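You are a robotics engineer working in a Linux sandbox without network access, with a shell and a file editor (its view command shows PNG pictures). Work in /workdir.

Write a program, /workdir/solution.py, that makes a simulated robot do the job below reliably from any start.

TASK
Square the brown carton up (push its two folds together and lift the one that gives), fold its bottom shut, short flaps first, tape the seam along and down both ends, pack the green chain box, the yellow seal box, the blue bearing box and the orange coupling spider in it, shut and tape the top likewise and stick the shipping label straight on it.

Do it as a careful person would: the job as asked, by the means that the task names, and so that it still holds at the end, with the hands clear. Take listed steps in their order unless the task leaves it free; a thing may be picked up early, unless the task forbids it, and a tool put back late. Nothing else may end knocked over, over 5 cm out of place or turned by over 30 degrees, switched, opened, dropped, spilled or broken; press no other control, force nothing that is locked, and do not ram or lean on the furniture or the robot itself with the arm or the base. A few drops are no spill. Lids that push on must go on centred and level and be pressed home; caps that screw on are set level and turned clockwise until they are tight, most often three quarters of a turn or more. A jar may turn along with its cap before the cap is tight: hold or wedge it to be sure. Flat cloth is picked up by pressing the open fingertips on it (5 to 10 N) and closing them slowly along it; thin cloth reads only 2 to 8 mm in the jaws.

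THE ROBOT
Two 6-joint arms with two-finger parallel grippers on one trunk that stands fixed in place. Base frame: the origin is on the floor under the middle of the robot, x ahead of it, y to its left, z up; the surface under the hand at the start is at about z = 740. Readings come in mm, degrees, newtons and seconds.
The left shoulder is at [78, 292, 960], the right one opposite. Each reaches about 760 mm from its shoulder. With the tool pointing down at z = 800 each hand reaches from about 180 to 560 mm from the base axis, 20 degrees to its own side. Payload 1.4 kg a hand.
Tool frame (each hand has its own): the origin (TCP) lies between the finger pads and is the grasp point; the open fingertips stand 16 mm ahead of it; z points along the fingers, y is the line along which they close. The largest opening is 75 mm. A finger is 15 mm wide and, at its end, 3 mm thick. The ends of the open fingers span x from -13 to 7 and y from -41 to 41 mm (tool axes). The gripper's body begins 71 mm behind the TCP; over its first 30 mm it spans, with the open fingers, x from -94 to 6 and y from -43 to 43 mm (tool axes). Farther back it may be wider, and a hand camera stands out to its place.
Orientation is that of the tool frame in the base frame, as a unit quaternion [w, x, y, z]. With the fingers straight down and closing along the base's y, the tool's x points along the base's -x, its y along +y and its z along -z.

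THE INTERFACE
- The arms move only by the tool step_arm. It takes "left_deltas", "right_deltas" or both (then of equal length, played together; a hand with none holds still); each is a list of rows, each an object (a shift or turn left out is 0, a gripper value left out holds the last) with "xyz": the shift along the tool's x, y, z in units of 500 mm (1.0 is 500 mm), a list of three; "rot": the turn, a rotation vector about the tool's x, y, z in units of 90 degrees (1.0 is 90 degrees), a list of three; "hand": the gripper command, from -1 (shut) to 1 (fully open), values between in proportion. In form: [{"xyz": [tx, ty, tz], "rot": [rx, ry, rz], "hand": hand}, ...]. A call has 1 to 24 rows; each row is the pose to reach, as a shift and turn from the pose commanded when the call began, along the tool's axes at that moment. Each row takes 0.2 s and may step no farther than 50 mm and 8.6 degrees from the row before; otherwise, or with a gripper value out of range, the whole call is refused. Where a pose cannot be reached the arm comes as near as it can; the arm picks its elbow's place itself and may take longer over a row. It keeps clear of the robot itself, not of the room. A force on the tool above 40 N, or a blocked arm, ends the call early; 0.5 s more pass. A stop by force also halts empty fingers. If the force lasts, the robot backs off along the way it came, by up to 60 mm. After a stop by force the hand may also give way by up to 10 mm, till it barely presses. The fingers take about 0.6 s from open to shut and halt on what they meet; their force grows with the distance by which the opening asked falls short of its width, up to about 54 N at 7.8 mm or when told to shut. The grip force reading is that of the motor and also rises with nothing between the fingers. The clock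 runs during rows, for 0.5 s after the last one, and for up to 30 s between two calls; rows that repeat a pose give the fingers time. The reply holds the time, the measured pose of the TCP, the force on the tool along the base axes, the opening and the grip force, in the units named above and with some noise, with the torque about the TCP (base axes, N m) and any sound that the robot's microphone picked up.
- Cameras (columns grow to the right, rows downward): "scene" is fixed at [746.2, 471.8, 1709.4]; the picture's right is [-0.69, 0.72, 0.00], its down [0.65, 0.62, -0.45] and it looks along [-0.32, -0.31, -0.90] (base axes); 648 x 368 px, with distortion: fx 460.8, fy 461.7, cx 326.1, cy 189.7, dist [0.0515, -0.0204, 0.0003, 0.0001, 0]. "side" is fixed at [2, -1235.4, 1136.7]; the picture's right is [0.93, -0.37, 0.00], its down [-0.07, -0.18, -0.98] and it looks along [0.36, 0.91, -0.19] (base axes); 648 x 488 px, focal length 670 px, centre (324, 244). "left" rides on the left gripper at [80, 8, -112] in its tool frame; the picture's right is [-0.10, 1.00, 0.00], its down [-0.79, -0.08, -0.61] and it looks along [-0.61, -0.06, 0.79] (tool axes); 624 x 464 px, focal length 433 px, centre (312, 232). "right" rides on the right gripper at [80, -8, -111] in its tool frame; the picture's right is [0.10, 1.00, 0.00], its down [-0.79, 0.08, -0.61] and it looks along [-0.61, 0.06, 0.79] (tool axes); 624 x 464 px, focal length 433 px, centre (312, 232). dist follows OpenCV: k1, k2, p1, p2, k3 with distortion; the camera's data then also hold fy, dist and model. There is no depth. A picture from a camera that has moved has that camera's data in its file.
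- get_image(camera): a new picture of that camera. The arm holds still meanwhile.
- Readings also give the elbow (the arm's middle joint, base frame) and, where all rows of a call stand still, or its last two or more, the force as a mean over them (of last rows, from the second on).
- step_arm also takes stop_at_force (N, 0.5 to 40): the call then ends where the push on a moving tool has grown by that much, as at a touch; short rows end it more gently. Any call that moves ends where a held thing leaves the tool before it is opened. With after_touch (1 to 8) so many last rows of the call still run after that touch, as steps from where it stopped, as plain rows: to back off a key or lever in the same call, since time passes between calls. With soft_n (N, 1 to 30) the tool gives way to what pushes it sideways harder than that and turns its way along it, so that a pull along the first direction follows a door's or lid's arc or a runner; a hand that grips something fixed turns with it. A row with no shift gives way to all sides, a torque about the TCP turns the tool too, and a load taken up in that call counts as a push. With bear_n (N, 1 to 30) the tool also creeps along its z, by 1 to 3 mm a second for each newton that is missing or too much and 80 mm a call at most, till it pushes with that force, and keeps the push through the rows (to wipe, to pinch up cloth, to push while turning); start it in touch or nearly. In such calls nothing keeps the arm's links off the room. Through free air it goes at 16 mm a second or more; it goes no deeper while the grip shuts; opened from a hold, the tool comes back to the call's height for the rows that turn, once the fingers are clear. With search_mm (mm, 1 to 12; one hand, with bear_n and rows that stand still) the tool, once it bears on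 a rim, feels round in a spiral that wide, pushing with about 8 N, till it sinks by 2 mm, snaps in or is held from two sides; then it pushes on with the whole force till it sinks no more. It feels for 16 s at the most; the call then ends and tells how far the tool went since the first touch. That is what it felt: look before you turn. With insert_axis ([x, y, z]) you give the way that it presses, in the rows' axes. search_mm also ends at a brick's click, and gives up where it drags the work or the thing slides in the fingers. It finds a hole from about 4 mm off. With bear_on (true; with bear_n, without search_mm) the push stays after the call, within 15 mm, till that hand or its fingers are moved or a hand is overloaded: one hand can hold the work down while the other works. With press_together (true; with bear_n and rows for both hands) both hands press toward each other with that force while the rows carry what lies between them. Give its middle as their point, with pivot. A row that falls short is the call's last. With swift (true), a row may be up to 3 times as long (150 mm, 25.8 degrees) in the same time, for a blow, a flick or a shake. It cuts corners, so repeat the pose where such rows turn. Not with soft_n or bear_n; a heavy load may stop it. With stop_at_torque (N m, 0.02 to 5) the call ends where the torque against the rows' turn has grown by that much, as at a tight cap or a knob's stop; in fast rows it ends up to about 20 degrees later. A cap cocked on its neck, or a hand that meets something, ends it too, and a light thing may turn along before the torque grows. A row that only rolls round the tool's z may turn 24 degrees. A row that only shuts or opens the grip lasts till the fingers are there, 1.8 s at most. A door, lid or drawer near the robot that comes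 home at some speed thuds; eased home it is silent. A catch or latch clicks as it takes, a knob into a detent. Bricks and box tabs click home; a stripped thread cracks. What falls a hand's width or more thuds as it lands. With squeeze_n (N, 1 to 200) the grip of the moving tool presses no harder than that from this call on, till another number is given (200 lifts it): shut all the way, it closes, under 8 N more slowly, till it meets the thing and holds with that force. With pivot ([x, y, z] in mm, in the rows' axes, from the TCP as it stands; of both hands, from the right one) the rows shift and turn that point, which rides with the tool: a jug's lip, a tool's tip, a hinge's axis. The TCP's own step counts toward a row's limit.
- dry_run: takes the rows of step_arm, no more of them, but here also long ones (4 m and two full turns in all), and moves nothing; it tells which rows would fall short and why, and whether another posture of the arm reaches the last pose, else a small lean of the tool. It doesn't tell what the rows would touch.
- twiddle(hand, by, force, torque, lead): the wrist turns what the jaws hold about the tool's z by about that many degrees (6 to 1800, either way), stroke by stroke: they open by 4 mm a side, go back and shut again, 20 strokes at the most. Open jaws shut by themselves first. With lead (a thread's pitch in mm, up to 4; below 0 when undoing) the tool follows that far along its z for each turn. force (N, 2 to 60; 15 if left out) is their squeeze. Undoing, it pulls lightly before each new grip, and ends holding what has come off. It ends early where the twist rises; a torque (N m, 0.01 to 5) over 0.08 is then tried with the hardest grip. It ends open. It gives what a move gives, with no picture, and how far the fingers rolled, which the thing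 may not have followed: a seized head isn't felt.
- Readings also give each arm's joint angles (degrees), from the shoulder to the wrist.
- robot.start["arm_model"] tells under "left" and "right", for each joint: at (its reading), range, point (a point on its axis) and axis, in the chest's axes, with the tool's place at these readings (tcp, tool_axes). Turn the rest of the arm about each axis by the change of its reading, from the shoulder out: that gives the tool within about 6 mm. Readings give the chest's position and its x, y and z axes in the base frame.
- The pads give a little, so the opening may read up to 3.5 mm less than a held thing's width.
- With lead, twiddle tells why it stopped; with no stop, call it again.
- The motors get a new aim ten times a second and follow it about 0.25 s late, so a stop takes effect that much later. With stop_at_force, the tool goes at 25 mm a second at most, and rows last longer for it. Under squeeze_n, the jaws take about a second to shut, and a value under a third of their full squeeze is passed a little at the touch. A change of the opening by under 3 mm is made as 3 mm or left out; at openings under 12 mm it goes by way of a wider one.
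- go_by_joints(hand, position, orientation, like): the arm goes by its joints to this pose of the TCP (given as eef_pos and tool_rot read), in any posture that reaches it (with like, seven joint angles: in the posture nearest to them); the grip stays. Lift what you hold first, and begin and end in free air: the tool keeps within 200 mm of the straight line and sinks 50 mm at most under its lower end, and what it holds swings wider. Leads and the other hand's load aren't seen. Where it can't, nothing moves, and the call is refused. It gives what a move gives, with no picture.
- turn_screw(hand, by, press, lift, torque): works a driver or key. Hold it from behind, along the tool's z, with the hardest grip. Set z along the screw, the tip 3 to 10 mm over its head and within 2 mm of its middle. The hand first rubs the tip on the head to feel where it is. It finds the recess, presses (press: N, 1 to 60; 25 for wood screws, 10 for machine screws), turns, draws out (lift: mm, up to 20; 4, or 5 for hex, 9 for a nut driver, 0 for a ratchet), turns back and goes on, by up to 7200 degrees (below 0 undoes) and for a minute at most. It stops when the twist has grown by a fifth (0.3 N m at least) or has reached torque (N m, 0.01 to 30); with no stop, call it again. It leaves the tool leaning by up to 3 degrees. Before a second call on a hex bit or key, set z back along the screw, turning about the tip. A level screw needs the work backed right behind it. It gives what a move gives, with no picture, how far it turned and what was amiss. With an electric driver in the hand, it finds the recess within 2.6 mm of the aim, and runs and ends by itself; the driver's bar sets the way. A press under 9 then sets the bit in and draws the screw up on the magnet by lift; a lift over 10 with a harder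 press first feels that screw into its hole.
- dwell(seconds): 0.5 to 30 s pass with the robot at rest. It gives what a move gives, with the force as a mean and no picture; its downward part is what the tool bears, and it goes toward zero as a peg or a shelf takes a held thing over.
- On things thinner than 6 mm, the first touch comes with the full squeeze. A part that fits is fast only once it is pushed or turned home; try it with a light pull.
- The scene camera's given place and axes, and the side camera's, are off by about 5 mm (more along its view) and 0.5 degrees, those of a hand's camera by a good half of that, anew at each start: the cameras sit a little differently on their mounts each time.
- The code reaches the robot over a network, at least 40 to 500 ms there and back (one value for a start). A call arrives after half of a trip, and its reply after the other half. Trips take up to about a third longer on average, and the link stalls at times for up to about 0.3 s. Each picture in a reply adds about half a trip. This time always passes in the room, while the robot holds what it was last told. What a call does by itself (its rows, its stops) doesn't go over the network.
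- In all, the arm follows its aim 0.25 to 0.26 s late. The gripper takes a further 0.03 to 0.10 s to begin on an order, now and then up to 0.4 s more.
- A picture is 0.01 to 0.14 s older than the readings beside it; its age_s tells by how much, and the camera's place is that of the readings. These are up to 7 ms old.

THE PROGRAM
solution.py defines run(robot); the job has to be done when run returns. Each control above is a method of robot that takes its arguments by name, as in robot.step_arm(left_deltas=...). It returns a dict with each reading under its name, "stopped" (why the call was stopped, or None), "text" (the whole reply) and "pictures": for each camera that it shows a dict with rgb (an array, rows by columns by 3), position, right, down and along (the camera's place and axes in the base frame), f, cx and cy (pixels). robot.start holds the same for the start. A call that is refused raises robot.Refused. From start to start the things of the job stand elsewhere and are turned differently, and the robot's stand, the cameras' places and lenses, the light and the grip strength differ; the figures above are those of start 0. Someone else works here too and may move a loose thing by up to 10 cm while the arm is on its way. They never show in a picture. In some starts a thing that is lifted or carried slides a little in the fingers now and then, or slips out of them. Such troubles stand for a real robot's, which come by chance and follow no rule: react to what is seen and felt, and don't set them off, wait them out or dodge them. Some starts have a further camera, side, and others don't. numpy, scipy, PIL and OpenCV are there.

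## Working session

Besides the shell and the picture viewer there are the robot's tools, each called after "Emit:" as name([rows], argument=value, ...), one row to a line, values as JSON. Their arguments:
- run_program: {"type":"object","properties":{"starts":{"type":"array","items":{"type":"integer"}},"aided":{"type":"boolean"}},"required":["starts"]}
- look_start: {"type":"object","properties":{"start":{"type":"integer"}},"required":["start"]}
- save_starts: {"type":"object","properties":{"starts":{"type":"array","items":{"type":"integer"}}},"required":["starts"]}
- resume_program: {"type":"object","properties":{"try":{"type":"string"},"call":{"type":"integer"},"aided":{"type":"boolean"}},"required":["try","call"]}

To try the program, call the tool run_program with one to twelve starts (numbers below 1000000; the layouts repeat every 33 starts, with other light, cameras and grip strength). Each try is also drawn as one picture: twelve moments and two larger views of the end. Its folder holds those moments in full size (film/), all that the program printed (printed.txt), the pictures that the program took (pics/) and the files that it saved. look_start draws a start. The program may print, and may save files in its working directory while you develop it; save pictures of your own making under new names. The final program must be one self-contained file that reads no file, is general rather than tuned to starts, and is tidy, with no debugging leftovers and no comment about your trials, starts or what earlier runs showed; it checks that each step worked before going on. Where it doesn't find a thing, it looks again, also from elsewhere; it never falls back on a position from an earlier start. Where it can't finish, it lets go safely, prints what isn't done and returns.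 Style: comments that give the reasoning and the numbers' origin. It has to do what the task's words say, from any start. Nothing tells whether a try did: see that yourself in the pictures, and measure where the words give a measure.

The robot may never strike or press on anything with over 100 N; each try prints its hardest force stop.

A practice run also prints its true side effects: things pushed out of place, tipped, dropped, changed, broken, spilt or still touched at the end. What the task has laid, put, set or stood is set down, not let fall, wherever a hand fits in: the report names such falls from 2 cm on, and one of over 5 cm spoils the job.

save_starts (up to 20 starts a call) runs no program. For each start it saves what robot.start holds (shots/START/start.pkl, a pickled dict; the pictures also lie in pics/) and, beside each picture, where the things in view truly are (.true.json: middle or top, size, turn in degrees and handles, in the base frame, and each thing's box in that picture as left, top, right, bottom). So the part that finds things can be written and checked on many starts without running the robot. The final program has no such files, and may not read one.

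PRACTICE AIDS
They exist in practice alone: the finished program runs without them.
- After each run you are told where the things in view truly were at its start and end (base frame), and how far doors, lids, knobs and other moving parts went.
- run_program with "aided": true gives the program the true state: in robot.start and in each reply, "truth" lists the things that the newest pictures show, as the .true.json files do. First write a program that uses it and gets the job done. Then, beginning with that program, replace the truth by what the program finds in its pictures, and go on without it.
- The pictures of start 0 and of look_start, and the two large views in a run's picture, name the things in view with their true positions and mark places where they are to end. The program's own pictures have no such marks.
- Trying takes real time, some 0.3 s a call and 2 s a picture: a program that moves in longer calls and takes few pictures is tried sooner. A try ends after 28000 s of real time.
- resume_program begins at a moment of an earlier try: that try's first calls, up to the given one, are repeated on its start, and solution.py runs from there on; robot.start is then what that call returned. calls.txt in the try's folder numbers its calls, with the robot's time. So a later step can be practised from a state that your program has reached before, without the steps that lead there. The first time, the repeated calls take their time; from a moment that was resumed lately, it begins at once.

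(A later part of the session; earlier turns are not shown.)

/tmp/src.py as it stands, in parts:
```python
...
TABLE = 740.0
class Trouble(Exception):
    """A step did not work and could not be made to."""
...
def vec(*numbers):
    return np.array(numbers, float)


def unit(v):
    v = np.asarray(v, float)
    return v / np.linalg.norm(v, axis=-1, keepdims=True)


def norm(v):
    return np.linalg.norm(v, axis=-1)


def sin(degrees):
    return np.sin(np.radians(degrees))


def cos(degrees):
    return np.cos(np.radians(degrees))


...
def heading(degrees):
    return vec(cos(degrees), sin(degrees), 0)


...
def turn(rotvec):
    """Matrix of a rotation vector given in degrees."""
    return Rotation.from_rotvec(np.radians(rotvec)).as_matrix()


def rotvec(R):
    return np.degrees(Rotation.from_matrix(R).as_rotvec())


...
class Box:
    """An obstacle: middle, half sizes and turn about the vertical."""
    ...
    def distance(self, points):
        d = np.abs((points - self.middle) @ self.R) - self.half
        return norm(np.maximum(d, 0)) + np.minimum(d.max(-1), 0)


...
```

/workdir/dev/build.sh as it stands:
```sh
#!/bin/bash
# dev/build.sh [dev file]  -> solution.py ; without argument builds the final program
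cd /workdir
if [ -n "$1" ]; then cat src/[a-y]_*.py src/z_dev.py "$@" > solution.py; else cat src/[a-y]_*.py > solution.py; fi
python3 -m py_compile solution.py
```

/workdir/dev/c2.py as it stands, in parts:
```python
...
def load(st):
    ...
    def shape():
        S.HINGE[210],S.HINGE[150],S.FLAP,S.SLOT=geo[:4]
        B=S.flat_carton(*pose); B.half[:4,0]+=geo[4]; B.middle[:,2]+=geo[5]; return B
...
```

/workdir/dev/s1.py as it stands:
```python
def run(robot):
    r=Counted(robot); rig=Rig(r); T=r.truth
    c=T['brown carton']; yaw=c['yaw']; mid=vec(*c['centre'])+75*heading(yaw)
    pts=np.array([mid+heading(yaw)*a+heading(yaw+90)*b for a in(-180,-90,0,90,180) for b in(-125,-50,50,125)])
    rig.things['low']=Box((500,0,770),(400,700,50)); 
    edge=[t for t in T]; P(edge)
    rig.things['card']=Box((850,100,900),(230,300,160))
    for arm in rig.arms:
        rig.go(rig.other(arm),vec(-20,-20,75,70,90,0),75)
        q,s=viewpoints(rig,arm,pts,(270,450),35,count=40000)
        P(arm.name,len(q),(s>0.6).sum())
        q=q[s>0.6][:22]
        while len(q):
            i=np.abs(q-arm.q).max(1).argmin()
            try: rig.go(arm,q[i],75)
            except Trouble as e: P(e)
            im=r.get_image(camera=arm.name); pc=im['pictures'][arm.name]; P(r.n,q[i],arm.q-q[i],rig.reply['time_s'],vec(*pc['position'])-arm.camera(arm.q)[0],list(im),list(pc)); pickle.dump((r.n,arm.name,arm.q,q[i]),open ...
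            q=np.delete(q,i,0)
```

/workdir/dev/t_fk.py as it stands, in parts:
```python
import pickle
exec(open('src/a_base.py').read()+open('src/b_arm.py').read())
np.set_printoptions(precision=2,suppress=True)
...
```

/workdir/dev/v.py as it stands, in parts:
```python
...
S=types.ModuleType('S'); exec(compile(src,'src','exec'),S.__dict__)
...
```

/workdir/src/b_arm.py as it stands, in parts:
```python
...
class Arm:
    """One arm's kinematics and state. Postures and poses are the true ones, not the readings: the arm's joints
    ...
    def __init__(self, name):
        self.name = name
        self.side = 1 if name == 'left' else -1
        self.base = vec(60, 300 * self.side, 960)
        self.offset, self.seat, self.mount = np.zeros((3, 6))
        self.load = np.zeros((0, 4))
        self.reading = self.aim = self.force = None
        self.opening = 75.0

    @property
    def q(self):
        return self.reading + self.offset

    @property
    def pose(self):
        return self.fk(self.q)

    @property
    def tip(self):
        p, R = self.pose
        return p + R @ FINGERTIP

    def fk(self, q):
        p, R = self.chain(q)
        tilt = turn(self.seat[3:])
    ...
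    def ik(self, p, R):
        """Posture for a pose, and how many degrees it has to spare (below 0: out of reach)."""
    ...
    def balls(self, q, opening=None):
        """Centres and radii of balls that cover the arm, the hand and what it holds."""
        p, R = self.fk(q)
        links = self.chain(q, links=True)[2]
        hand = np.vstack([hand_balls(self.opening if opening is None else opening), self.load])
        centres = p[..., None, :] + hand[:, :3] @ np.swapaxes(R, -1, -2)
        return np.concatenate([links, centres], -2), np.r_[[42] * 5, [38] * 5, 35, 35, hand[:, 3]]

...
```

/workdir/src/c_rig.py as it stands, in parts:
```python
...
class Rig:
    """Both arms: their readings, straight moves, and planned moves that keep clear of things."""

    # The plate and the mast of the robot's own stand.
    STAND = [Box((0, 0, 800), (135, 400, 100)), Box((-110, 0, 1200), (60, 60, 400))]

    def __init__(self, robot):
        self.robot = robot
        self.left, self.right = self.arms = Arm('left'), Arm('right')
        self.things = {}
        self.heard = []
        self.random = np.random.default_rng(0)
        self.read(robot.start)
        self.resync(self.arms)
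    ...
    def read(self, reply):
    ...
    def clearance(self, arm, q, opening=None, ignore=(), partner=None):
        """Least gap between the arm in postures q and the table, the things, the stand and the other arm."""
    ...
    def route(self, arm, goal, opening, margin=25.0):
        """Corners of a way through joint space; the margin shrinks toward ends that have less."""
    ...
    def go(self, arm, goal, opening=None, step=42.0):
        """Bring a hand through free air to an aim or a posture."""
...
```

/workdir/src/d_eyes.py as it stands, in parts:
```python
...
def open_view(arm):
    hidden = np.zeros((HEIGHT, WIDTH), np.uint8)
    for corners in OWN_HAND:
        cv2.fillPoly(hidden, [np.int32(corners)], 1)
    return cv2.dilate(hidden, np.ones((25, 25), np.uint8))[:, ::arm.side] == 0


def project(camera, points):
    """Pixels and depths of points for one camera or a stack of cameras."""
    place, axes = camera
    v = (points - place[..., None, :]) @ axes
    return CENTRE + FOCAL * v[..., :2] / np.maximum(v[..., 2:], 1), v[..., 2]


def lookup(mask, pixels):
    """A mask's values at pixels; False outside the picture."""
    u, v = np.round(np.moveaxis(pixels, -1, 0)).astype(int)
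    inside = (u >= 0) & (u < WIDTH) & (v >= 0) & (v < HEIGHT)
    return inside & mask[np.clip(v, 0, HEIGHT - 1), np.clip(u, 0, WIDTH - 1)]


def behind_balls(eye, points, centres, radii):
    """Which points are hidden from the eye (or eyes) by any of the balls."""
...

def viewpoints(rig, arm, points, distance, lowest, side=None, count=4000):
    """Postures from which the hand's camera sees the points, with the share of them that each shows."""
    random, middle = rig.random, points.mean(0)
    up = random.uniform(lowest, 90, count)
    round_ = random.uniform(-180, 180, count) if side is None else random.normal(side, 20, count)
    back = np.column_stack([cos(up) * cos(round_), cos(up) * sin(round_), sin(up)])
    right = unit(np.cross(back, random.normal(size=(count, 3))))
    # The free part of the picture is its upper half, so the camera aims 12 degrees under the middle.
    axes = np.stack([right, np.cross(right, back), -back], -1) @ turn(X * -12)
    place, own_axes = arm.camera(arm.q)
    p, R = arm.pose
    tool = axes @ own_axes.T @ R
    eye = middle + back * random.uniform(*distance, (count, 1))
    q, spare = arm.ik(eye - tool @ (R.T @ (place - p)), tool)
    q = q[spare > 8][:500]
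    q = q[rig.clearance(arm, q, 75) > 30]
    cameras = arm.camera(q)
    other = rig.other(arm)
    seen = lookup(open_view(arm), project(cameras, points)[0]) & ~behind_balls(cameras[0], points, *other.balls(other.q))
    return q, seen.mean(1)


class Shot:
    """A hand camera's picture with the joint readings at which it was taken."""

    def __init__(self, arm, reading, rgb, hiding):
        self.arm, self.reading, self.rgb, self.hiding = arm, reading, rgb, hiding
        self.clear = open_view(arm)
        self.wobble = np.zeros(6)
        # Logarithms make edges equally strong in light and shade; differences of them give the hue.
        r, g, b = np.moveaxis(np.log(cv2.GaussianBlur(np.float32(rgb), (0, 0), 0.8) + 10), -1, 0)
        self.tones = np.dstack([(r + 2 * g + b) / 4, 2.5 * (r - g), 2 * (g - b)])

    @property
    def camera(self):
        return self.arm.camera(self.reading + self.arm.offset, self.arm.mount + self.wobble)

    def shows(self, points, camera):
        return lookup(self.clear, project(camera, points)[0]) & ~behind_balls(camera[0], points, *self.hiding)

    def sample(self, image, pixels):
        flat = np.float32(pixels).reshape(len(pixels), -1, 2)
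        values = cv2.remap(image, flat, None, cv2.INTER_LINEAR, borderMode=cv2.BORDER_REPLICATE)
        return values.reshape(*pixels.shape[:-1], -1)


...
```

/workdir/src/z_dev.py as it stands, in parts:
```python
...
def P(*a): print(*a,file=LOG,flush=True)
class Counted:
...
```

View /tmp/m.png

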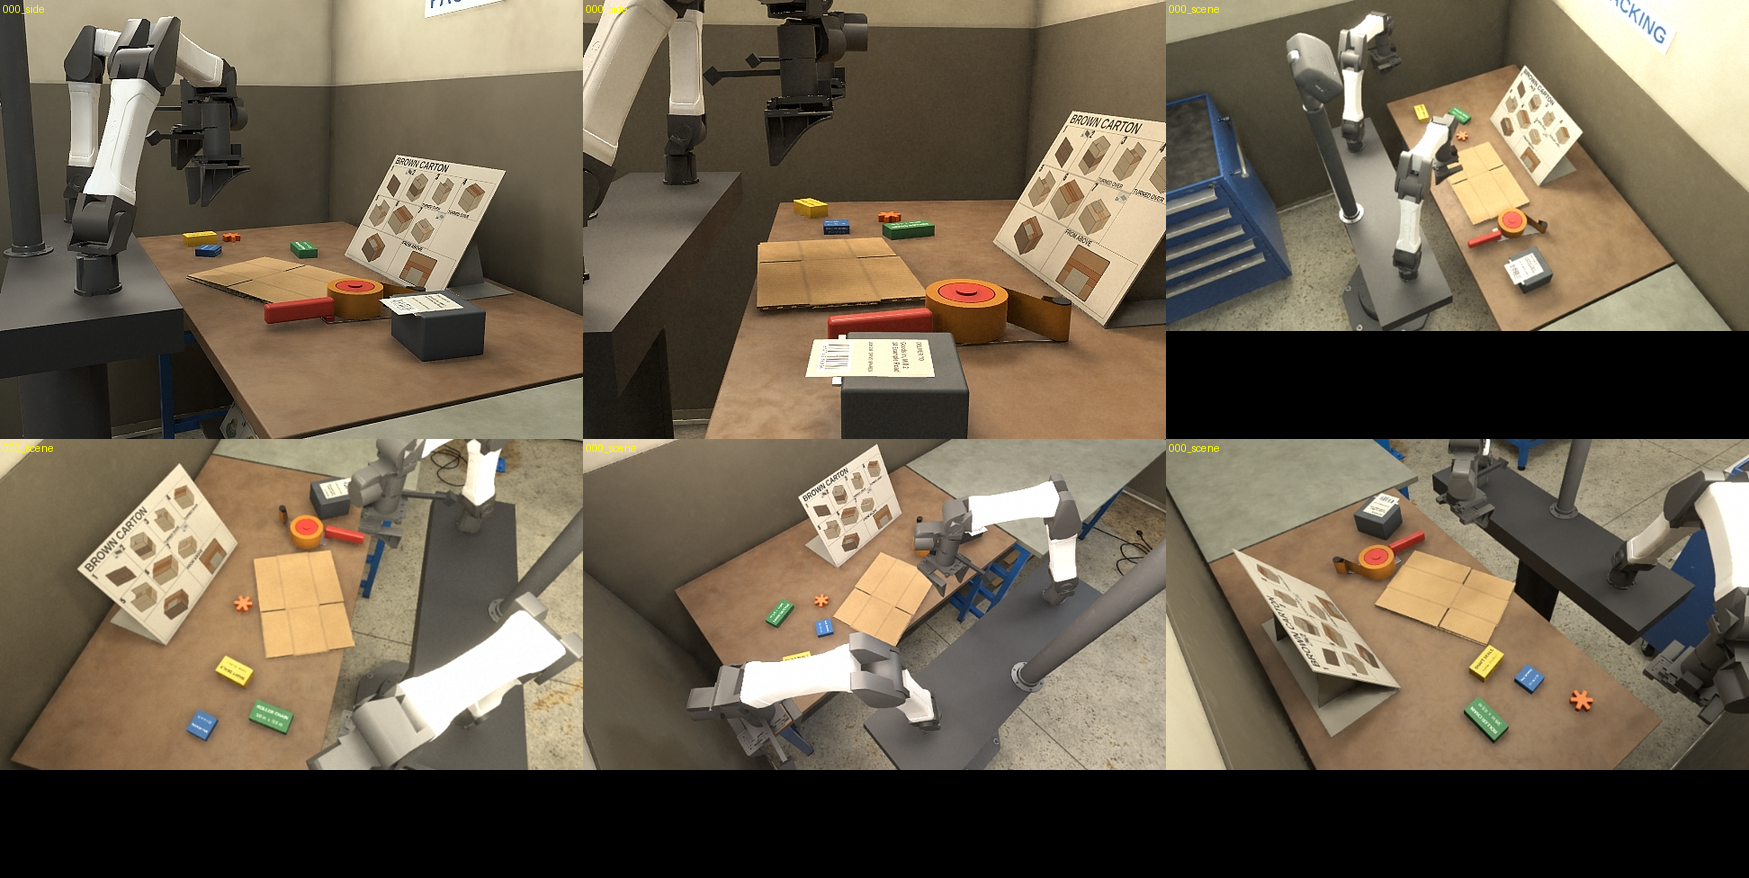

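```bash
cd /workdir && python3 - <<'EOF'
s=open('src/c_rig.py').read()
s=s.replace('''    # The plate and the mast of the robot's own stand.
    STAND = [Box((0, 0, 800), (135, 400, 100)), Box((-110, 0, 1200), (60, 60, 400))]
''','''    # The plate and the mast of the robot's own stand, and the wall to the left of the bench.
    STAND = [Box((0, 0, 800), (135, 400, 100)), Box((-60, 0, 1200), (55, 55, 400)), Box((400, 830, 1000), (900, 100, 900))]
''')
open('src/c_rig.py','w').write(s)
s=open('src/d_eyes.py').read()
a=s.index('def viewpoints'); b=s.index('class Shot')
s=s[:a]+s[b:]
s=s.replace('''    def shows(self, points, camera):
        return lookup(self.clear, project(camera, points)[0]) & ~behind_balls(camera[0], points, *self.hiding)
''','''    @property
    def hues(self):
        """Tones against the bench top's, which takes the camera's colour cast out."""
        return self.tones - self.arm.bench_tone

    def shows(self, points, camera):
        return lookup(self.clear, project(camera, points)[0]) & ~behind_balls(camera[0], points, *self.hiding)
''')
s+='''

def viewpoints(rig, arm, points, distance, lowest=50, side=None, count=30000):
    """Postures from which the hand's camera sees the points, and which of them each one shows."""
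    random, middle = rig.random, points.mean(0)
    up = random.uniform(lowest, 90, count)
    round_ = random.uniform(-180, 180, count) if side is None else random.normal(side, 15, count)
    back = np.column_stack([cos(up) * cos(round_), cos(up) * sin(round_), sin(up)])
    right = unit(np.cross(back, random.normal(size=(count, 3))))
    # The free part of the picture is its upper half, so the camera aims 12 degrees under the middle.
    axes = np.stack([right, np.cross(right, back), -back], -1) @ turn(X * -12)
    place, own_axes = arm.camera(arm.q)
    p, R = arm.pose
    tool = axes @ own_axes.T @ R
    eye = middle + back * random.uniform(*distance, (count, 1))
    q, spare = arm.ik(eye - tool @ (R.T @ (place - p)), tool)
    q = q[spare > 8][:500]
    q = q[rig.clearance(arm, q, 75) > 30]
    cameras = arm.camera(q)
    other = rig.other(arm)
    return q, lookup(open_view(arm), project(cameras, points)[0]) & ~behind_balls(cameras[0], points, *other.balls(other.q))


def snap(rig, arm):
    other = rig.other(arm)
    rgb = rig.robot.get_image(camera=arm.name)['pictures'][arm.name]['rgb']
    return Shot(arm, arm.reading, rgb, other.balls(other.q))


def look(rig, arm, points, distance=(300, 480), lowest=50, side=None):
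    """A picture of the points from a posture that shows most of them and is not far away."""
    for widen in (0, 60, 150):
        q, seen = viewpoints(rig, arm, points, (distance[0], distance[1] + widen), lowest - widen / 6, side)
        for best in np.argsort(np.abs(q - arm.q).max(1) / 600 - seen.mean(1))[:3]:
            if rig.route(arm, q[best], 75) is not None:
                rig.go(arm, q[best], 75)
                return snap(rig, arm)
    raise Trouble(f'the {arm.name} camera finds no view')


def patch(middle, half, yaw=0.0, count=5):
    """A level grid of points."""
    steps = np.linspace(-1, 1, count)
    return vec(*(middle + a * half[0] * heading(yaw) + b * half[1] * heading(yaw + 90) for a in steps for b in steps))


class Plan:
    """A level grid on which pictures are laid together, as if seen from straight above."""

    def __init__(self, low, high, cell):
        self.low, self.cell = vec(*low), cell
        self.xy = np.stack(np.meshgrid(*(np.arange(a, b, cell) for a, b in zip(low, high)), indexing='ij'), -1)

    def lay(self, shots, z, colour):
        """For each shot and cell: 1 where that colour is seen at height z, 0 where another is, NaN if unseen."""
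        points = np.dstack([self.xy, np.full(self.xy.shape[:2], z)])
        layers = []
        for shot in shots:
            camera = shot.camera
            pixels = project(camera, points.reshape(-1, 3))[0].reshape(self.xy.shape)
            seen = lookup(shot.clear, pixels)
            seen[seen] = ~behind_balls(camera[0], points[seen], *shot.hiding)
            layers.append(np.where(seen, colour(*np.moveaxis(shot.sample(shot.hues, pixels), -1, 0)), np.nan))
        return np.array(layers)

    def share(self, shots, z, colour):
        layers = self.lay(shots, z, colour)
        return np.nansum(layers, 0) / np.maximum(np.isfinite(layers).sum(0), 1)

    def match(self, parts, yaws, size):
        """The place and turn at which outlines fit best. Each part is (share map, test of points in the thing's
        axes); the score is the share inside the outline less that in a band round it, at best 1."""
        steps = np.arange(-int(size / self.cell), int(size / self.cell) + 1) * self.cell
        grid = np.stack(np.meshgrid(steps, steps, indexing='ij'), -1)
        best = (-1, None)
        for yaw in yaws:
            score = 0
            for share, outline in parts:
                inside = np.uint8(outline(*np.moveaxis(grid @ turn(Z * yaw)[:2, :2], -1, 0)))
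                band = cv2.dilate(inside, np.ones((9, 9), np.uint8)) - inside
                kernel = np.float32(inside / inside.sum() - band / band.sum())
                score = score + cv2.filter2D(np.float32(share), -1, kernel, borderType=cv2.BORDER_CONSTANT) / len(parts)
            if score.max() > best[0]:
                best = (score.max(), np.append(self.xy[np.unravel_index(score.argmax(), score.shape)], yaw))
        return best
'''
open('src/d_eyes.py','w').write(s)
s=open('src/b_arm.py').read()
s=s.replace("        self.opening = 75.0\n","        self.opening = 75.0\n        self.bench_tone = vec(4.8, 0.55, 0.58)\n")
open('src/b_arm.py','w').write(s)
EOF
cat > dev/s2.py <<'EOF'
REST=vec(-10,-30,75,80,90,0)
def run(robot):
    r=Counted(robot); rig=Rig(r); shots=[]
    rig.things['low']=Box((500,0,770),(400,700,60)); rig.things['card']=Box((850,50,900),(240,320,170))
    for arm in rig.arms: shots.append(Shot(arm,arm.reading,robot.start['pictures'][arm.name]['rgb'],rig.other(arm).balls(rig.other(arm).q)))
    rig.go(rig.right,REST,75)
    for arm in rig.arms:
        for x,y in ((330,450),(620,450),(620,120),(330,120)):
            shots.append(look(rig,arm,patch(vec(x,y*arm.side,TABLE),(160,190)),(400,520),45))
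        rig.go(arm,REST,75)
    pickle.dump([(s.arm.name,s.reading,s.rgb,s.hiding) for s in shots],open('over.pkl','wb'))
    pickle.dump(r.truth,open('truth.pkl','wb'))
EOF
cat >> src/z_dev.py <<'EOF'
def guarded(f):
    def run(robot):
        import traceback
        try: f(robot)
        except Exception: P(traceback.format_exc()[-1500:])
    return run
EOF
sed -i 's/^def run(robot):/@guarded\ndef run(robot):/' dev/s2.py; dev/build.sh dev/s2.py; cat > dev/fake.py <<'EOF'
# kinematic stand-in for the robot: rows are followed exactly; pictures are blank
from v import *
class Fake:
    class Refused(Exception): pass
    def __init__(s,st):
        s.start=pickle.load(open(f'/workdir/shots/{st}/start.pkl','rb')); s.r={k:v for k,v in s.start.items() if k!='pictures'}; s.r['stopped']=None; s.A={h:S.Arm(h) for h in('left','right')}; s.r['time_s']=0
    def step_arm(s,**a):
        for h in s.A:
            if h+'_deltas' in a:
                w,x,y,z=s.r[h+'_tool_rot']; R=S.Rotation.from_quat([x,y,z,w]).as_matrix(); p=np.array(s.r[h+'_eef_pos']); lp,lR=p,R
                for row in a[h+'_deltas']:
                    p2=p+R@np.array(row['xyz'])*500; R2=R@S.turn(np.array(row['rot'])*90)
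                    assert S.norm(p2-lp)<50 and S.norm(S.rotvec(lR.T@R2))<8.6; lp,lR=p2,R2
                    q,m=s.A[h].ik(p2,R2)
                    if m<0: print('out of reach',h,p2,q)
                    if 'hand' in row: s.r[h+'_grip_width']=(row['hand']+1)*37.5
                x,y,z,w=S.Rotation.from_matrix(R2).as_quat(); s.r[h+'_tool_rot']=[w,x,y,z]; s.r[h+'_eef_pos']=p2; s.r[h+'_joint angles']=np.insert(q,2,0); n=len(a[h+'_deltas'])
        s.r['time_s']+=n*.2+.5
        return dict(s.r)
    def dwell(s,seconds): return dict(s.r)
    def get_image(s,camera): return {'pictures':{camera:s.start['pictures'][camera]}}
if __name__=='__main__':
    os.chdir('/tmp'); sys.path.insert(0,'/workdir'); import solution
    for st in map(int,sys.argv[1:]): f=Fake(st); solution.run(f); print(st,f.r['time_s'])
    print(open('/tmp/log.txt').read())
EOF
cd dev && time python3 fake.py 0 1 6 16 17 18 24
```

```text
0 32.800000000000004
1 37.7
6 32.2
16 32.400000000000006
17 32.2
18 32.60000000000001
24 37.300000000000004
 ! 1  {'arm_model': {'left': {'at': [24.08, 3.92, 0.0, 94.69, 81.25, 89.68, 23.82], 'range': [[-148.0, 173.0], [-88.0, 118.0], [0.0, 0.0], [2.0, 175.0], [-88.0, 88.0]
 ! 2  {'arm_model': {'left': {'at': [24.08, 3.92, 0.0, 94.69, 81.25, 89.68, 23.82], 'range': [[-148.0, 173.0], [-88.0, 118.0], [0.0, 0.0], [2.0, 175.0], [-88.0, 88.0]
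 ! 4  {'arm_model': {'left': {'at': [24.08, 3.92, 0.0, 94.69, 81.25, 89.68, 23.82], 'range': [[-148.0, 173.0], [-88.0, 118.0], [0.0, 0.0], [2.0, 175.0], [-88.0, 88.0]
 ! 6  {'arm_model': {'left': {'at': [24.08, 3.92, 0.0, 94.69, 81.25, 89.68, 23.82], 'range': [[-148.0, 173.0], [-88.0, 118.0], [0.0, 0.0], [2.0, 175.0], [-88.0, 88.0]
 ! 8  {'arm_model': {'left': {'at': [24.08, 3.92, 0.0, 94.69, 81.25, 89.68, 23.82], 'range': [[-148.0, 173.0], [-88.0, 118.0], [0.0, 0.0], [2.0, 175.0], [-88.0, 88.0]
 ! 10  {'arm_model': {'left': {'at': [24.08, 3.92, 0.0, 94.69, 81.25, 89.68, 23.82], 'range': [[-148.0, 173.0], [-88.0, 118.0], [0.0, 0.0], [2.0, 175.0], [-88.0, 88.0]
 ! 11  {'arm_model': {'left': {'at': [24.08, 3.92, 0.0, 94.69, 81.25, 89.68, 23.82], 'range': [[-148.0, 173.0], [-88.0, 118.0], [0.0, 0.0], [2.0, 175.0], [-88.0, 88.0]
 ! 13  {'arm_model': {'left': {'at': [24.08, 3.92, 0.0, 94.69, 81.25, 89.68, 23.82], 'range': [[-148.0, 173.0], [-88.0, 118.0], [0.0, 0.0], [2.0, 175.0], [-88.0, 88.0]
 ! 15  {'arm_model': {'left': {'at': [24.08, 3.92, 0.0, 94.69, 81.25, 89.68, 23.82], 'range': [[-148.0, 173.0], [-88.0, 118.0], [0.0, 0.0], [2.0, 175.0], [-88.0, 88.0]
 ! 17  {'arm_model': {'left': {'at': [24.08, 3.92, 0.0, 94.69, 81.25, 89.68, 23.82], 'range': [[-148.0, 173.0], [-88.0, 118.0], [0.0, 0.0], [2.0, 175.0], [-88.0, 88.0]
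 ! 19  {'arm_model': {'left': {'at': [24.08, 3.92, 0.0, 94.69, 81.25, 89.68, 23.82], 'range': [[-148.0, 173.0], [-88.0, 118.0], [0.0, 0.0], [2.0, 175.0], [-88.0, 88.0]
 ! 20  {'arm_model': {'left': {'at': [24.08, 3.92, 0.0, 94.69, 81.25, 89.68, 23.82], 'range': [[-148.0, 173.0], [-88.0, 118.0], [0.0, 0.0], [2.0, 175.0], [-88.0, 88.0]
 ! 1  {'arm_model': {'left': {'at': [0.49, 2.53, 0.0, 102.61, 74.78, 90.12, 0.08], 'range': [[-148.0, 173.0], [-88.0, 118.0], [0.0, 0.0], [2.0, 175.0], [-88.0, 88.0],
 ! 2  {'arm_model': {'left': {'at': [0.49, 2.53, 0.0, 102.61, 74.78, 90.12, 0.08], 'range': [[-148.0, 173.0], [-88.0, 118.0], [0.0, 0.0], [2.0, 175.0], [-88.0, 88.0],
 ! 4  {'arm_model': {'left': {'at': [0.49, 2.53, 0.0, 102.61, 74.78, 90.12, 0.08], 'range': [[-148.0, 173.0], [-88.0, 118.0], [0.0, 0.0], [2.0, 175.0], [-88.0, 88.0],
 ! 6  {'arm_model': {'left': {'at': [0.49, 2.53, 0.0, 102.61, 74.78, 90.12, 0.08], 'range': [[-148.0, 173.0], [-88.0, 118.0], [0.0, 0.0], [2.0, 175.0], [-88.0, 88.0],
 ! 8  {'arm_model': {'left': {'at': [0.49, 2.53, 0.0, 102.61, 74.78, 90.12, 0.08], 'range': [[-148.0, 173.0], [-88.0, 118.0], [0.0, 0.0], [2.0, 175.0], [-88.0, 88.0],
 ! 10  {'arm_model': {'left': {'at': [0.49, 2.53, 0.0, 102.61, 74.78, 90.12, 0.08], 'range': [[-148.0, 173.0], [-88.0, 118.0], [0.0, 0.0], [2.0, 175.0], [-88.0, 88.0],
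 ! 11  {'arm_model': {'left': {'at': [0.49, 2.53, 0.0, 102.61, 74.78, 90.12, 0.08], 'range': [[-148.0, 173.0], [-88.0, 118.0], [0.0, 0.0], [2.0, 175.0], [-88.0, 88.0],
 ! 12  {'arm_model': {'left': {'at': [0.49, 2.53, 0.0, 102.61, 74.78, 90.12, 0.08], 'range': [[-148.0, 173.0], [-88.0, 118.0], [0.0, 0.0], [2.0, 175.0], [-88.0, 88.0],
 ! 14  {'arm_model': {'left': {'at': [0.49, 2.53, 0.0, 102.61, 74.78, 90.12, 0.08], 'range': [[-148.0, 173.0], [-88.0, 118.0], [0.0, 0.0], [2.0, 175.0], [-88.0, 88.0],
 ! 16  {'arm_model': {'left': {'at': [0.49, 2.53, 0.0, 102.61, 74.78, 90.12, 0.08], 'range': [[-148.0, 173.0], [-88.0, 118.0], [0.0, 0.0], [2.0, 175.0], [-88.0, 88.0],
 ! 18  {'arm_model': {'left': {'at': [0.49, 2.53, 0.0, 102.61, 74.78, 90.12, 0.08], 'range': [[-148.0, 173.0], [-88.0, 118.0], [0.0, 0.0], [2.0, 175.0], [-88.0, 88.0],
 ! 20  {'arm_model': {'left': {'at': [0.49, 2.53, 0.0, 102.61, 74.78, 90.12, 0.08], 'range': [[-148.0, 173.0], [-88.0, 118.0], [0.0, 0.0], [2.0, 175.0], [-88.0, 88.0],
 ! 21  {'arm_model': {'left': {'at': [0.49, 2.53, 0.0, 102.61, 74.78, 90.12, 0.08], 'range': [[-148.0, 173.0], [-88.0, 118.0], [0.0, 0.0], [2.0, 175.0], [-88.0, 88.0],
 ! 1  {'arm_model': {'left': {'at': [-37.27, 4.7, 0.0, 91.0, 84.04, 90.54, -37.11], 'range': [[-148.0, 173.0], [-88.0, 118.0], [0.0, 0.0], [2.0, 175.0], [-88.0, 88.0]
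 ! 2  {'arm_model': {'left': {'at': [-37.27, 4.7, 0.0, 91.0, 84.04, 90.54, -37.11], 'range': [[-148.0, 173.0], [-88.0, 118.0], [0.0, 0.0], [2.0, 175.0], [-88.0, 88.0]
 ! 4  {'arm_model': {'left': {'at': [-37.27, 4.7, 0.0, 91.0, 84.04, 90.54, -37.11], 'range': [[-148.0, 173.0], [-88.0, 118.0], [0.0, 0.0], [2.0, 175.0], [-88.0, 88.0]
 ! 6  {'arm_model': {'left': {'at': [-37.27, 4.7, 0.0, 91.0, 84.04, 90.54, -37.11], 'range': [[-148.0, 173.0], [-88.0, 118.0], [0.0, 0.0], [2.0, 175.0], [-88.0, 88.0]
 ! 8  {'arm_model': {'left': {'at': [-37.27, 4.7, 0.0, 91.0, 84.04, 90.54, -37.11], 'range': [[-148.0, 173.0], [-88.0, 118.0], [0.0, 0.0], [2.0, 175.0], [-88.0, 88.0]
 ! 10  {'arm_model': {'left': {'at': [-37.27, 4.7, 0.0, 91.0, 84.04, 90.54, -37.11], 'range': [[-148.0, 173.0], [-88.0, 118.0], [0.0, 0.0], [2.0, 175.0], [-88.0, 88.0]
 ! 11  {'arm_model': {'left': {'at': [-37.27, 4.7, 0.0, 91.0, 84.04, 90.54, -37.11], 'range': [[-148.0, 173.0], [-88.0, 118.0], [0.0, 0.0], [2.0, 175.0], [-88.0, 88.0]
 ! 13  {'arm_model': {'left': {'at': [-37.27, 4.7, 0.0, 91.0, 84.04, 90.54, -37.11], 'range': [[-148.0, 173.0], [-88.0, 118.0], [0.0, 0.0], [2.0, 175.0], [-88.0, 88.0]
 ! 15  {'arm_model': {'left': {'at': [-37.27, 4.7, 0.0, 91.0, 84.04, 90.54, -37.11], 'range': [[-148.0, 173.0], [-88.0, 118.0], [0.0, 0.0], [2.0, 175.0], [-88.0, 88.0]
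 ! 17  {'arm_model': {'left': {'at': [-37.27, 4.7, 0.0, 91.0, 84.04, 90.54, -37.11], 'range': [[-148.0, 173.0], [-88.0, 118.0], [0.0, 0.0], [2.0, 175.0], [-88.0, 88.0]
 ! 19  {'arm_model': {'left': {'at': [-37.27, 4.7, 0.0, 91.0, 84.04, 90.54, -37.11], 'range': [[-148.0, 173.0], [-88.0, 118.0], [0.0, 0.0], [2.0, 175.0], [-88.0, 88.0]
 ! 20  {'arm_model': {'left': {'at': [-37.27, 4.7, 0.0, 91.0, 84.04, 90.54, -37.11], 'range': [[-148.0, 173.0], [-88.0, 118.0], [0.0, 0.0], [2.0, 175.0], [-88.0, 88.0]
 ! 1  {'arm_model': {'left': {'at': [-49.32, 22.88, 0.0, 82.28, 74.38, 90.44, -49.01], 'range': [[-148.0, 173.0], [-88.0, 118.0], [0.0, 0.0], [2.0, 175.0], [-88.0, 88
 ! 2  {'arm_model': {'left': {'at': [-49.32, 22.88, 0.0, 82.28, 74.38, 90.44, -49.01], 'range': [[-148.0, 173.0], [-88.0, 118.0], [0.0, 0.0], [2.0, 175.0], [-88.0, 88
 ! 4  {'arm_model': {'left': {'at': [-49.32, 22.88, 0.0, 82.28, 74.38, 90.44, -49.01], 'range': [[-148.0, 173.0], [-88.0, 118.0], [0.0, 0.0], [2.0, 175.0], [-88.0, 88
 ! 6  {'arm_model': {'left': {'at': [-49.32, 22.88, 0.0, 82.28, 74.38, 90.44, -49.01], 'range': [[-148.0, 173.0], [-88.0, 118.0], [0.0, 0.0], [2.0, 175.0], [-88.0, 88
 ! 8  {'arm_model': {'left': {'at': [-49.32, 22.88, 0.0, 82.28, 74.38, 90.44, -49.01], 'range': [[-148.0, 173.0], [-88.0, 118.0], [0.0, 0.0], [2.0, 175.0], [-88.0, 88
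 ! 10  {'arm_model': {'left': {'at': [-49.32, 22.88, 0.0, 82.28, 74.38, 90.44, -49.01], 'range': [[-148.0, 173.0], [-88.0, 118.0], [0.0, 0.0], [2.0, 175.0], [-88.0, 88
 ! 11  {'arm_model': {'left': {'at': [-49.32, 22.88, 0.0, 82.28, 74.38, 90.44, -49.01], 'range': [[-148.0, 173.0], [-88.0, 118.0], [0.0, 0.0], [2.0, 175.0], [-88.0, 88
 ! 13  {'arm_model': {'left': {'at': [-49.32, 22.88, 0.0, 82.28, 74.38, 90.44, -49.01], 'range': [[-148.0, 173.0], [-88.0, 118.0], [0.0, 0.0], [2.0, 175.0], [-88.0, 88
 ! 15  {'arm_model': {'left': {'at': [-49.32, 22.88, 0.0, 82.28, 74.38, 90.44, -49.01], 'range': [[-148.0, 173.0], [-88.0, 118.0], [0.0, 0.0], [2.0, 175.0], [-88.0, 88
 ! 17  {'arm_model': {'left': {'at': [-49.32, 22.88, 0.0, 82.28, 74.38, 90.44, -49.01], 'range': [[-148.0, 173.0], [-88.0, 118.0], [0.0, 0.0], [2.0, 175.0], [-88.0, 88
 ! 19  {'arm_model': {'left': {'at': [-49.32, 22.88, 0.0, 82.28, 74.38, 90.44, -49.01], 'range': [[-148.0, 173.0], [-88.0, 118.0], [0.0, 0.0], [2.0, 175.0], [-88.0, 88
 ! 20  {'arm_model': {'left': {'at': [-49.32, 22.88, 0.0, 82.28, 74.38, 90.44, -49.01], 'range': [[-148.0, 173.0], [-88.0, 118.0], [0.0, 0.0], [2.0, 175.0], [-88.0, 88
 ! 1  {'arm_model': {'left': {'at': [-46.03, 3.74, 0.0, 94.49, 81.3, 90.6, -45.78], 'range': [[-148.0, 173.0], [-88.0, 118.0], [0.0, 0.0], [2.0, 175.0], [-88.0, 88.0]
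 ! 2  {'arm_model': {'left': {'at': [-46.03, 3.74, 0.0, 94.49, 81.3, 90.6, -45.78], 'range': [[-148.0, 173.0], [-88.0, 118.0], [0.0, 0.0], [2.0, 175.0], [-88.0, 88.0]
 ! 4  {'arm_model': {'left': {'at': [-46.03, 3.74, 0.0, 94.49, 81.3, 90.6, -45.78], 'range': [[-148.0, 173.0], [-88.0, 118.0], [0.0, 0.0], [2.0, 175.0], [-88.0, 88.0]
 ! 6  {'arm_model': {'left': {'at': [-46.03, 3.74, 0.0, 94.49, 81.3, 90.6, -45.78], 'range': [[-148.0, 173.0], [-88.0, 118.0], [0.0, 0.0], [2.0, 175.0], [-88.0, 88.0]
 ! 8  {'arm_model': {'left': {'at': [-46.03, 3.74, 0.0, 94.49, 81.3, 90.6, -45.78], 'range': [[-148.0, 173.0], [-88.0, 118.0], [0.0, 0.0], [2.0, 175.0], [-88.0, 88.0]
 ! 10  {'arm_model': {'left': {'at': [-46.03, 3.74, 0.0, 94.49, 81.3, 90.6, -45.78], 'range': [[-148.0, 173.0], [-88.0, 118.0], [0.0, 0.0], [2.0, 175.0], [-88.0, 88.0]
 ! 11  {'arm_model': {'left': {'at': [-46.03, 3.74, 0.0, 94.49, 81.3, 90.6, -45.78], 'range': [[-148.0, 173.0], [-88.0, 118.0], [0.0, 0.0], [2.0, 175.0], [-88.0, 88.0]
 ! 13  {'arm_model': {'left': {'at': [-46.03, 3.74, 0.0, 94.49, 81.3, 90.6, -45.78], 'range': [[-148.0, 173.0], [-88.0, 118.0], [0.0, 0.0], [2.0, 175.0], [-88.0, 88.0]
 ! 15  {'arm_model': {'left': {'at': [-46.03, 3.74, 0.0, 94.49, 81.3, 90.6, -45.78], 'range': [[-148.0, 173.0], [-88.0, 118.0], [0.0, 0.0], [2.0, 175.0], [-88.0, 88.0]
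 ! 17  {'arm_model': {'left': {'at': [-46.03, 3.74, 0.0, 94.49, 81.3, 90.6, -45.78], 'range': [[-148.0, 173.0], [-88.0, 118.0], [0.0, 0.0], [2.0, 175.0], [-88.0, 88.0]
 ! 19  {'arm_model': {'left': {'at': [-46.03, 3.74, 0.0, 94.49, 81.3, 90.6, -45.78], 'range': [[-148.0, 173.0], [-88.0, 118.0], [0.0, 0.0], [2.0, 175.0], [-88.0, 88.0]
 ! 20  {'arm_model': {'left': {'at': [-46.03, 3.74, 0.0, 94.49, 81.3, 90.6, -45.78], 'range': [[-148.0, 173.0], [-88.0, 118.0], [0.0, 0.0], [2.0, 175.0], [-88.0, 88.0]
 ! 1  {'arm_model': {'left': {'at': [-52.93, 23.29, 0.0, 81.63, 74.62, 90.5, -52.62], 'range': [[-148.0, 173.0], [-88.0, 118.0], [0.0, 0.0], [2.0, 175.0], [-88.0, 88.
 ! 2  {'arm_model': {'left': {'at': [-52.93, 23.29, 0.0, 81.63, 74.62, 90.5, -52.62], 'range': [[-148.0, 173.0], [-88.0, 118.0], [0.0, 0.0], [2.0, 175.0], [-88.0, 88.
 ! 4  {'arm_model': {'left': {'at': [-52.93, 23.29, 0.0, 81.63, 74.62, 90.5, -52.62], 'range': [[-148.0, 173.0], [-88.0, 118.0], [0.0, 0.0], [2.0, 175.0], [-88.0, 88.
 ! 6  {'arm_model': {'left': {'at': [-52.93, 23.29, 0.0, 81.63, 74.62, 90.5, -52.62], 'range': [[-148.0, 173.0], [-88.0, 118.0], [0.0, 0.0], [2.0, 175.0], [-88.0, 88.
 ! 8  {'arm_model': {'left': {'at': [-52.93, 23.29, 0.0, 81.63, 74.62, 90.5, -52.62], 'range': [[-148.0, 173.0], [-88.0, 118.0], [0.0, 0.0], [2.0, 175.0], [-88.0, 88.
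 ! 10  {'arm_model': {'left': {'at': [-52.93, 23.29, 0.0, 81.63, 74.62, 90.5, -52.62], 'range': [[-148.0, 173.0], [-88.0, 118.0], [0.0, 0.0], [2.0, 175.0], [-88.0, 88.
 ! 11  {'arm_model': {'left': {'at': [-52.93, 23.29, 0.0, 81.63, 74.62, 90.5, -52.62], 'range': [[-148.0, 173.0], [-88.0, 118.0], [0.0, 0.0], [2.0, 175.0], [-88.0, 88.
 ! 13  {'arm_model': {'left': {'at': [-52.93, 23.29, 0.0, 81.63, 74.62, 90.5, -52.62], 'range': [[-148.0, 173.0], [-88.0, 118.0], [0.0, 0.0], [2.0, 175.0], [-88.0, 88.
 ! 15  {'arm_model': {'left': {'at': [-52.93, 23.29, 0.0, 81.63, 74.62, 90.5, -52.62], 'range': [[-148.0, 173.0], [-88.0, 118.0], [0.0, 0.0], [2.0, 175.0], [-88.0, 88.
 ! 17  {'arm_model': {'left': {'at': [-52.93, 23.29, 0.0, 81.63, 74.62, 90.5, -52.62], 'range': [[-148.0, 173.0], [-88.0, 118.0], [0.0, 0.0], [2.0, 175.0], [-88.0, 88.
 ! 19  {'arm_model': {'left': {'at': [-52.93, 23.29, 0.0, 81.63, 74.62, 90.5, -52.62], 'range': [[-148.0, 173.0], [-88.0, 118.0], [0.0, 0.0], [2.0, 175.0], [-88.0, 88.
 ! 20  {'arm_model': {'left': {'at': [-52.93, 23.29, 0.0, 81.63, 74.62, 90.5, -52.62], 'range': [[-148.0, 173.0], [-88.0, 118.0], [0.0, 0.0], [2.0, 175.0], [-88.0, 88.
 ! 1  {'arm_model': {'left': {'at': [-11.47, 14.11, 0.0, 94.15, 71.45, 90.44, -11.78], 'range': [[-148.0, 173.0], [-88.0, 118.0], [0.0, 0.0], [2.0, 175.0], [-88.0, 88
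 ! 2  {'arm_model': {'left': {'at': [-11.47, 14.11, 0.0, 94.15, 71.45, 90.44, -11.78], 'range': [[-148.0, 173.0], [-88.0, 118.0], [0.0, 0.0], [2.0, 175.0], [-88.0, 88
 ! 4  {'arm_model': {'left': {'at': [-11.47, 14.11, 0.0, 94.15, 71.45, 90.44, -11.78], 'range': [[-148.0, 173.0], [-88.0, 118.0], [0.0, 0.0], [2.0, 175.0], [-88.0, 88
 ! 6  {'arm_model': {'left': {'at': [-11.47, 14.11, 0.0, 94.15, 71.45, 90.44, -11.78], 'range': [[-148.0, 173.0], [-88.0, 118.0], [0.0, 0.0], [2.0, 175.0], [-88.0, 88
 ! 8  {'arm_model': {'left': {'at': [-11.47, 14.11, 0.0, 94.15, 71.45, 90.44, -11.78], 'range': [[-148.0, 173.0], [-88.0, 118.0], [0.0, 0.0], [2.0, 175.0], [-88.0, 88
 ! 10  {'arm_model': {'left': {'at': [-11.47, 14.11, 0.0, 94.15, 71.45, 90.44, -11.78], 'range': [[-148.0, 173.0], [-88.0, 118.0], [0.0, 0.0], [2.0, 175.0], [-88.0, 88
 ! 11  {'arm_model': {'left': {'at': [-11.47, 14.11, 0.0, 94.15, 71.45, 90.44, -11.78], 'range': [[-148.0, 173.0], [-88.0, 118.0], [0.0, 0.0], [2.0, 175.0], [-88.0, 88
 ! 12  {'arm_model': {'left': {'at': [-11.47, 14.11, 0.0, 94.15, 71.45, 90.44, -11.78], 'range': [[-148.0, 173.0], [-88.0, 118.0], [0.0, 0.0], [2.0, 175.0], [-88.0, 88
 ! 14  {'arm_model': {'left': {'at': [-11.47, 14.11, 0.0, 94.15, 71.45, 90.44, -11.78], 'range': [[-148.0, 173.0], [-88.0, 118.0], [0.0, 0.0], [2.0, 175.0], [-88.0, 88
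 ! 16  {'arm_model': {'left': {'at': [-11.47, 14.11, 0.0, 94.15, 71.45, 90.44, -11.78], 'range': [[-148.0, 173.0], [-88.0, 118.0], [0.0, 0.0], [2.0, 175.0], [-88.0, 88
 ! 18  {'arm_model': {'left': {'at': [-11.47, 14.11, 0.0, 94.15, 71.45, 90.44, -11.78], 'range': [[-148.0, 173.0], [-88.0, 118.0], [0.0, 0.0], [2.0, 175.0], [-88.0, 88
 ! 20  {'arm_model': {'left': {'at': [-11.47, 14.11, 0.0, 94.15, 71.45, 90.44, -11.78], 'range': [[-148.0, 173.0], [-88.0, 118.0], [0.0, 0.0], [2.0, 175.0], [-88.0, 88
 ! 21  {'arm_model': {'left': {'at': [-11.47, 14.11, 0.0, 94.15, 71.45, 90.44, -11.78], 'range': [[-148.0, 173.0], [-88.0, 118.0], [0.0, 0.0], [2.0, 175.0], [-88.0, 88

real	0m3.020s
user	0m2.905s
sys	0m0.271s
```

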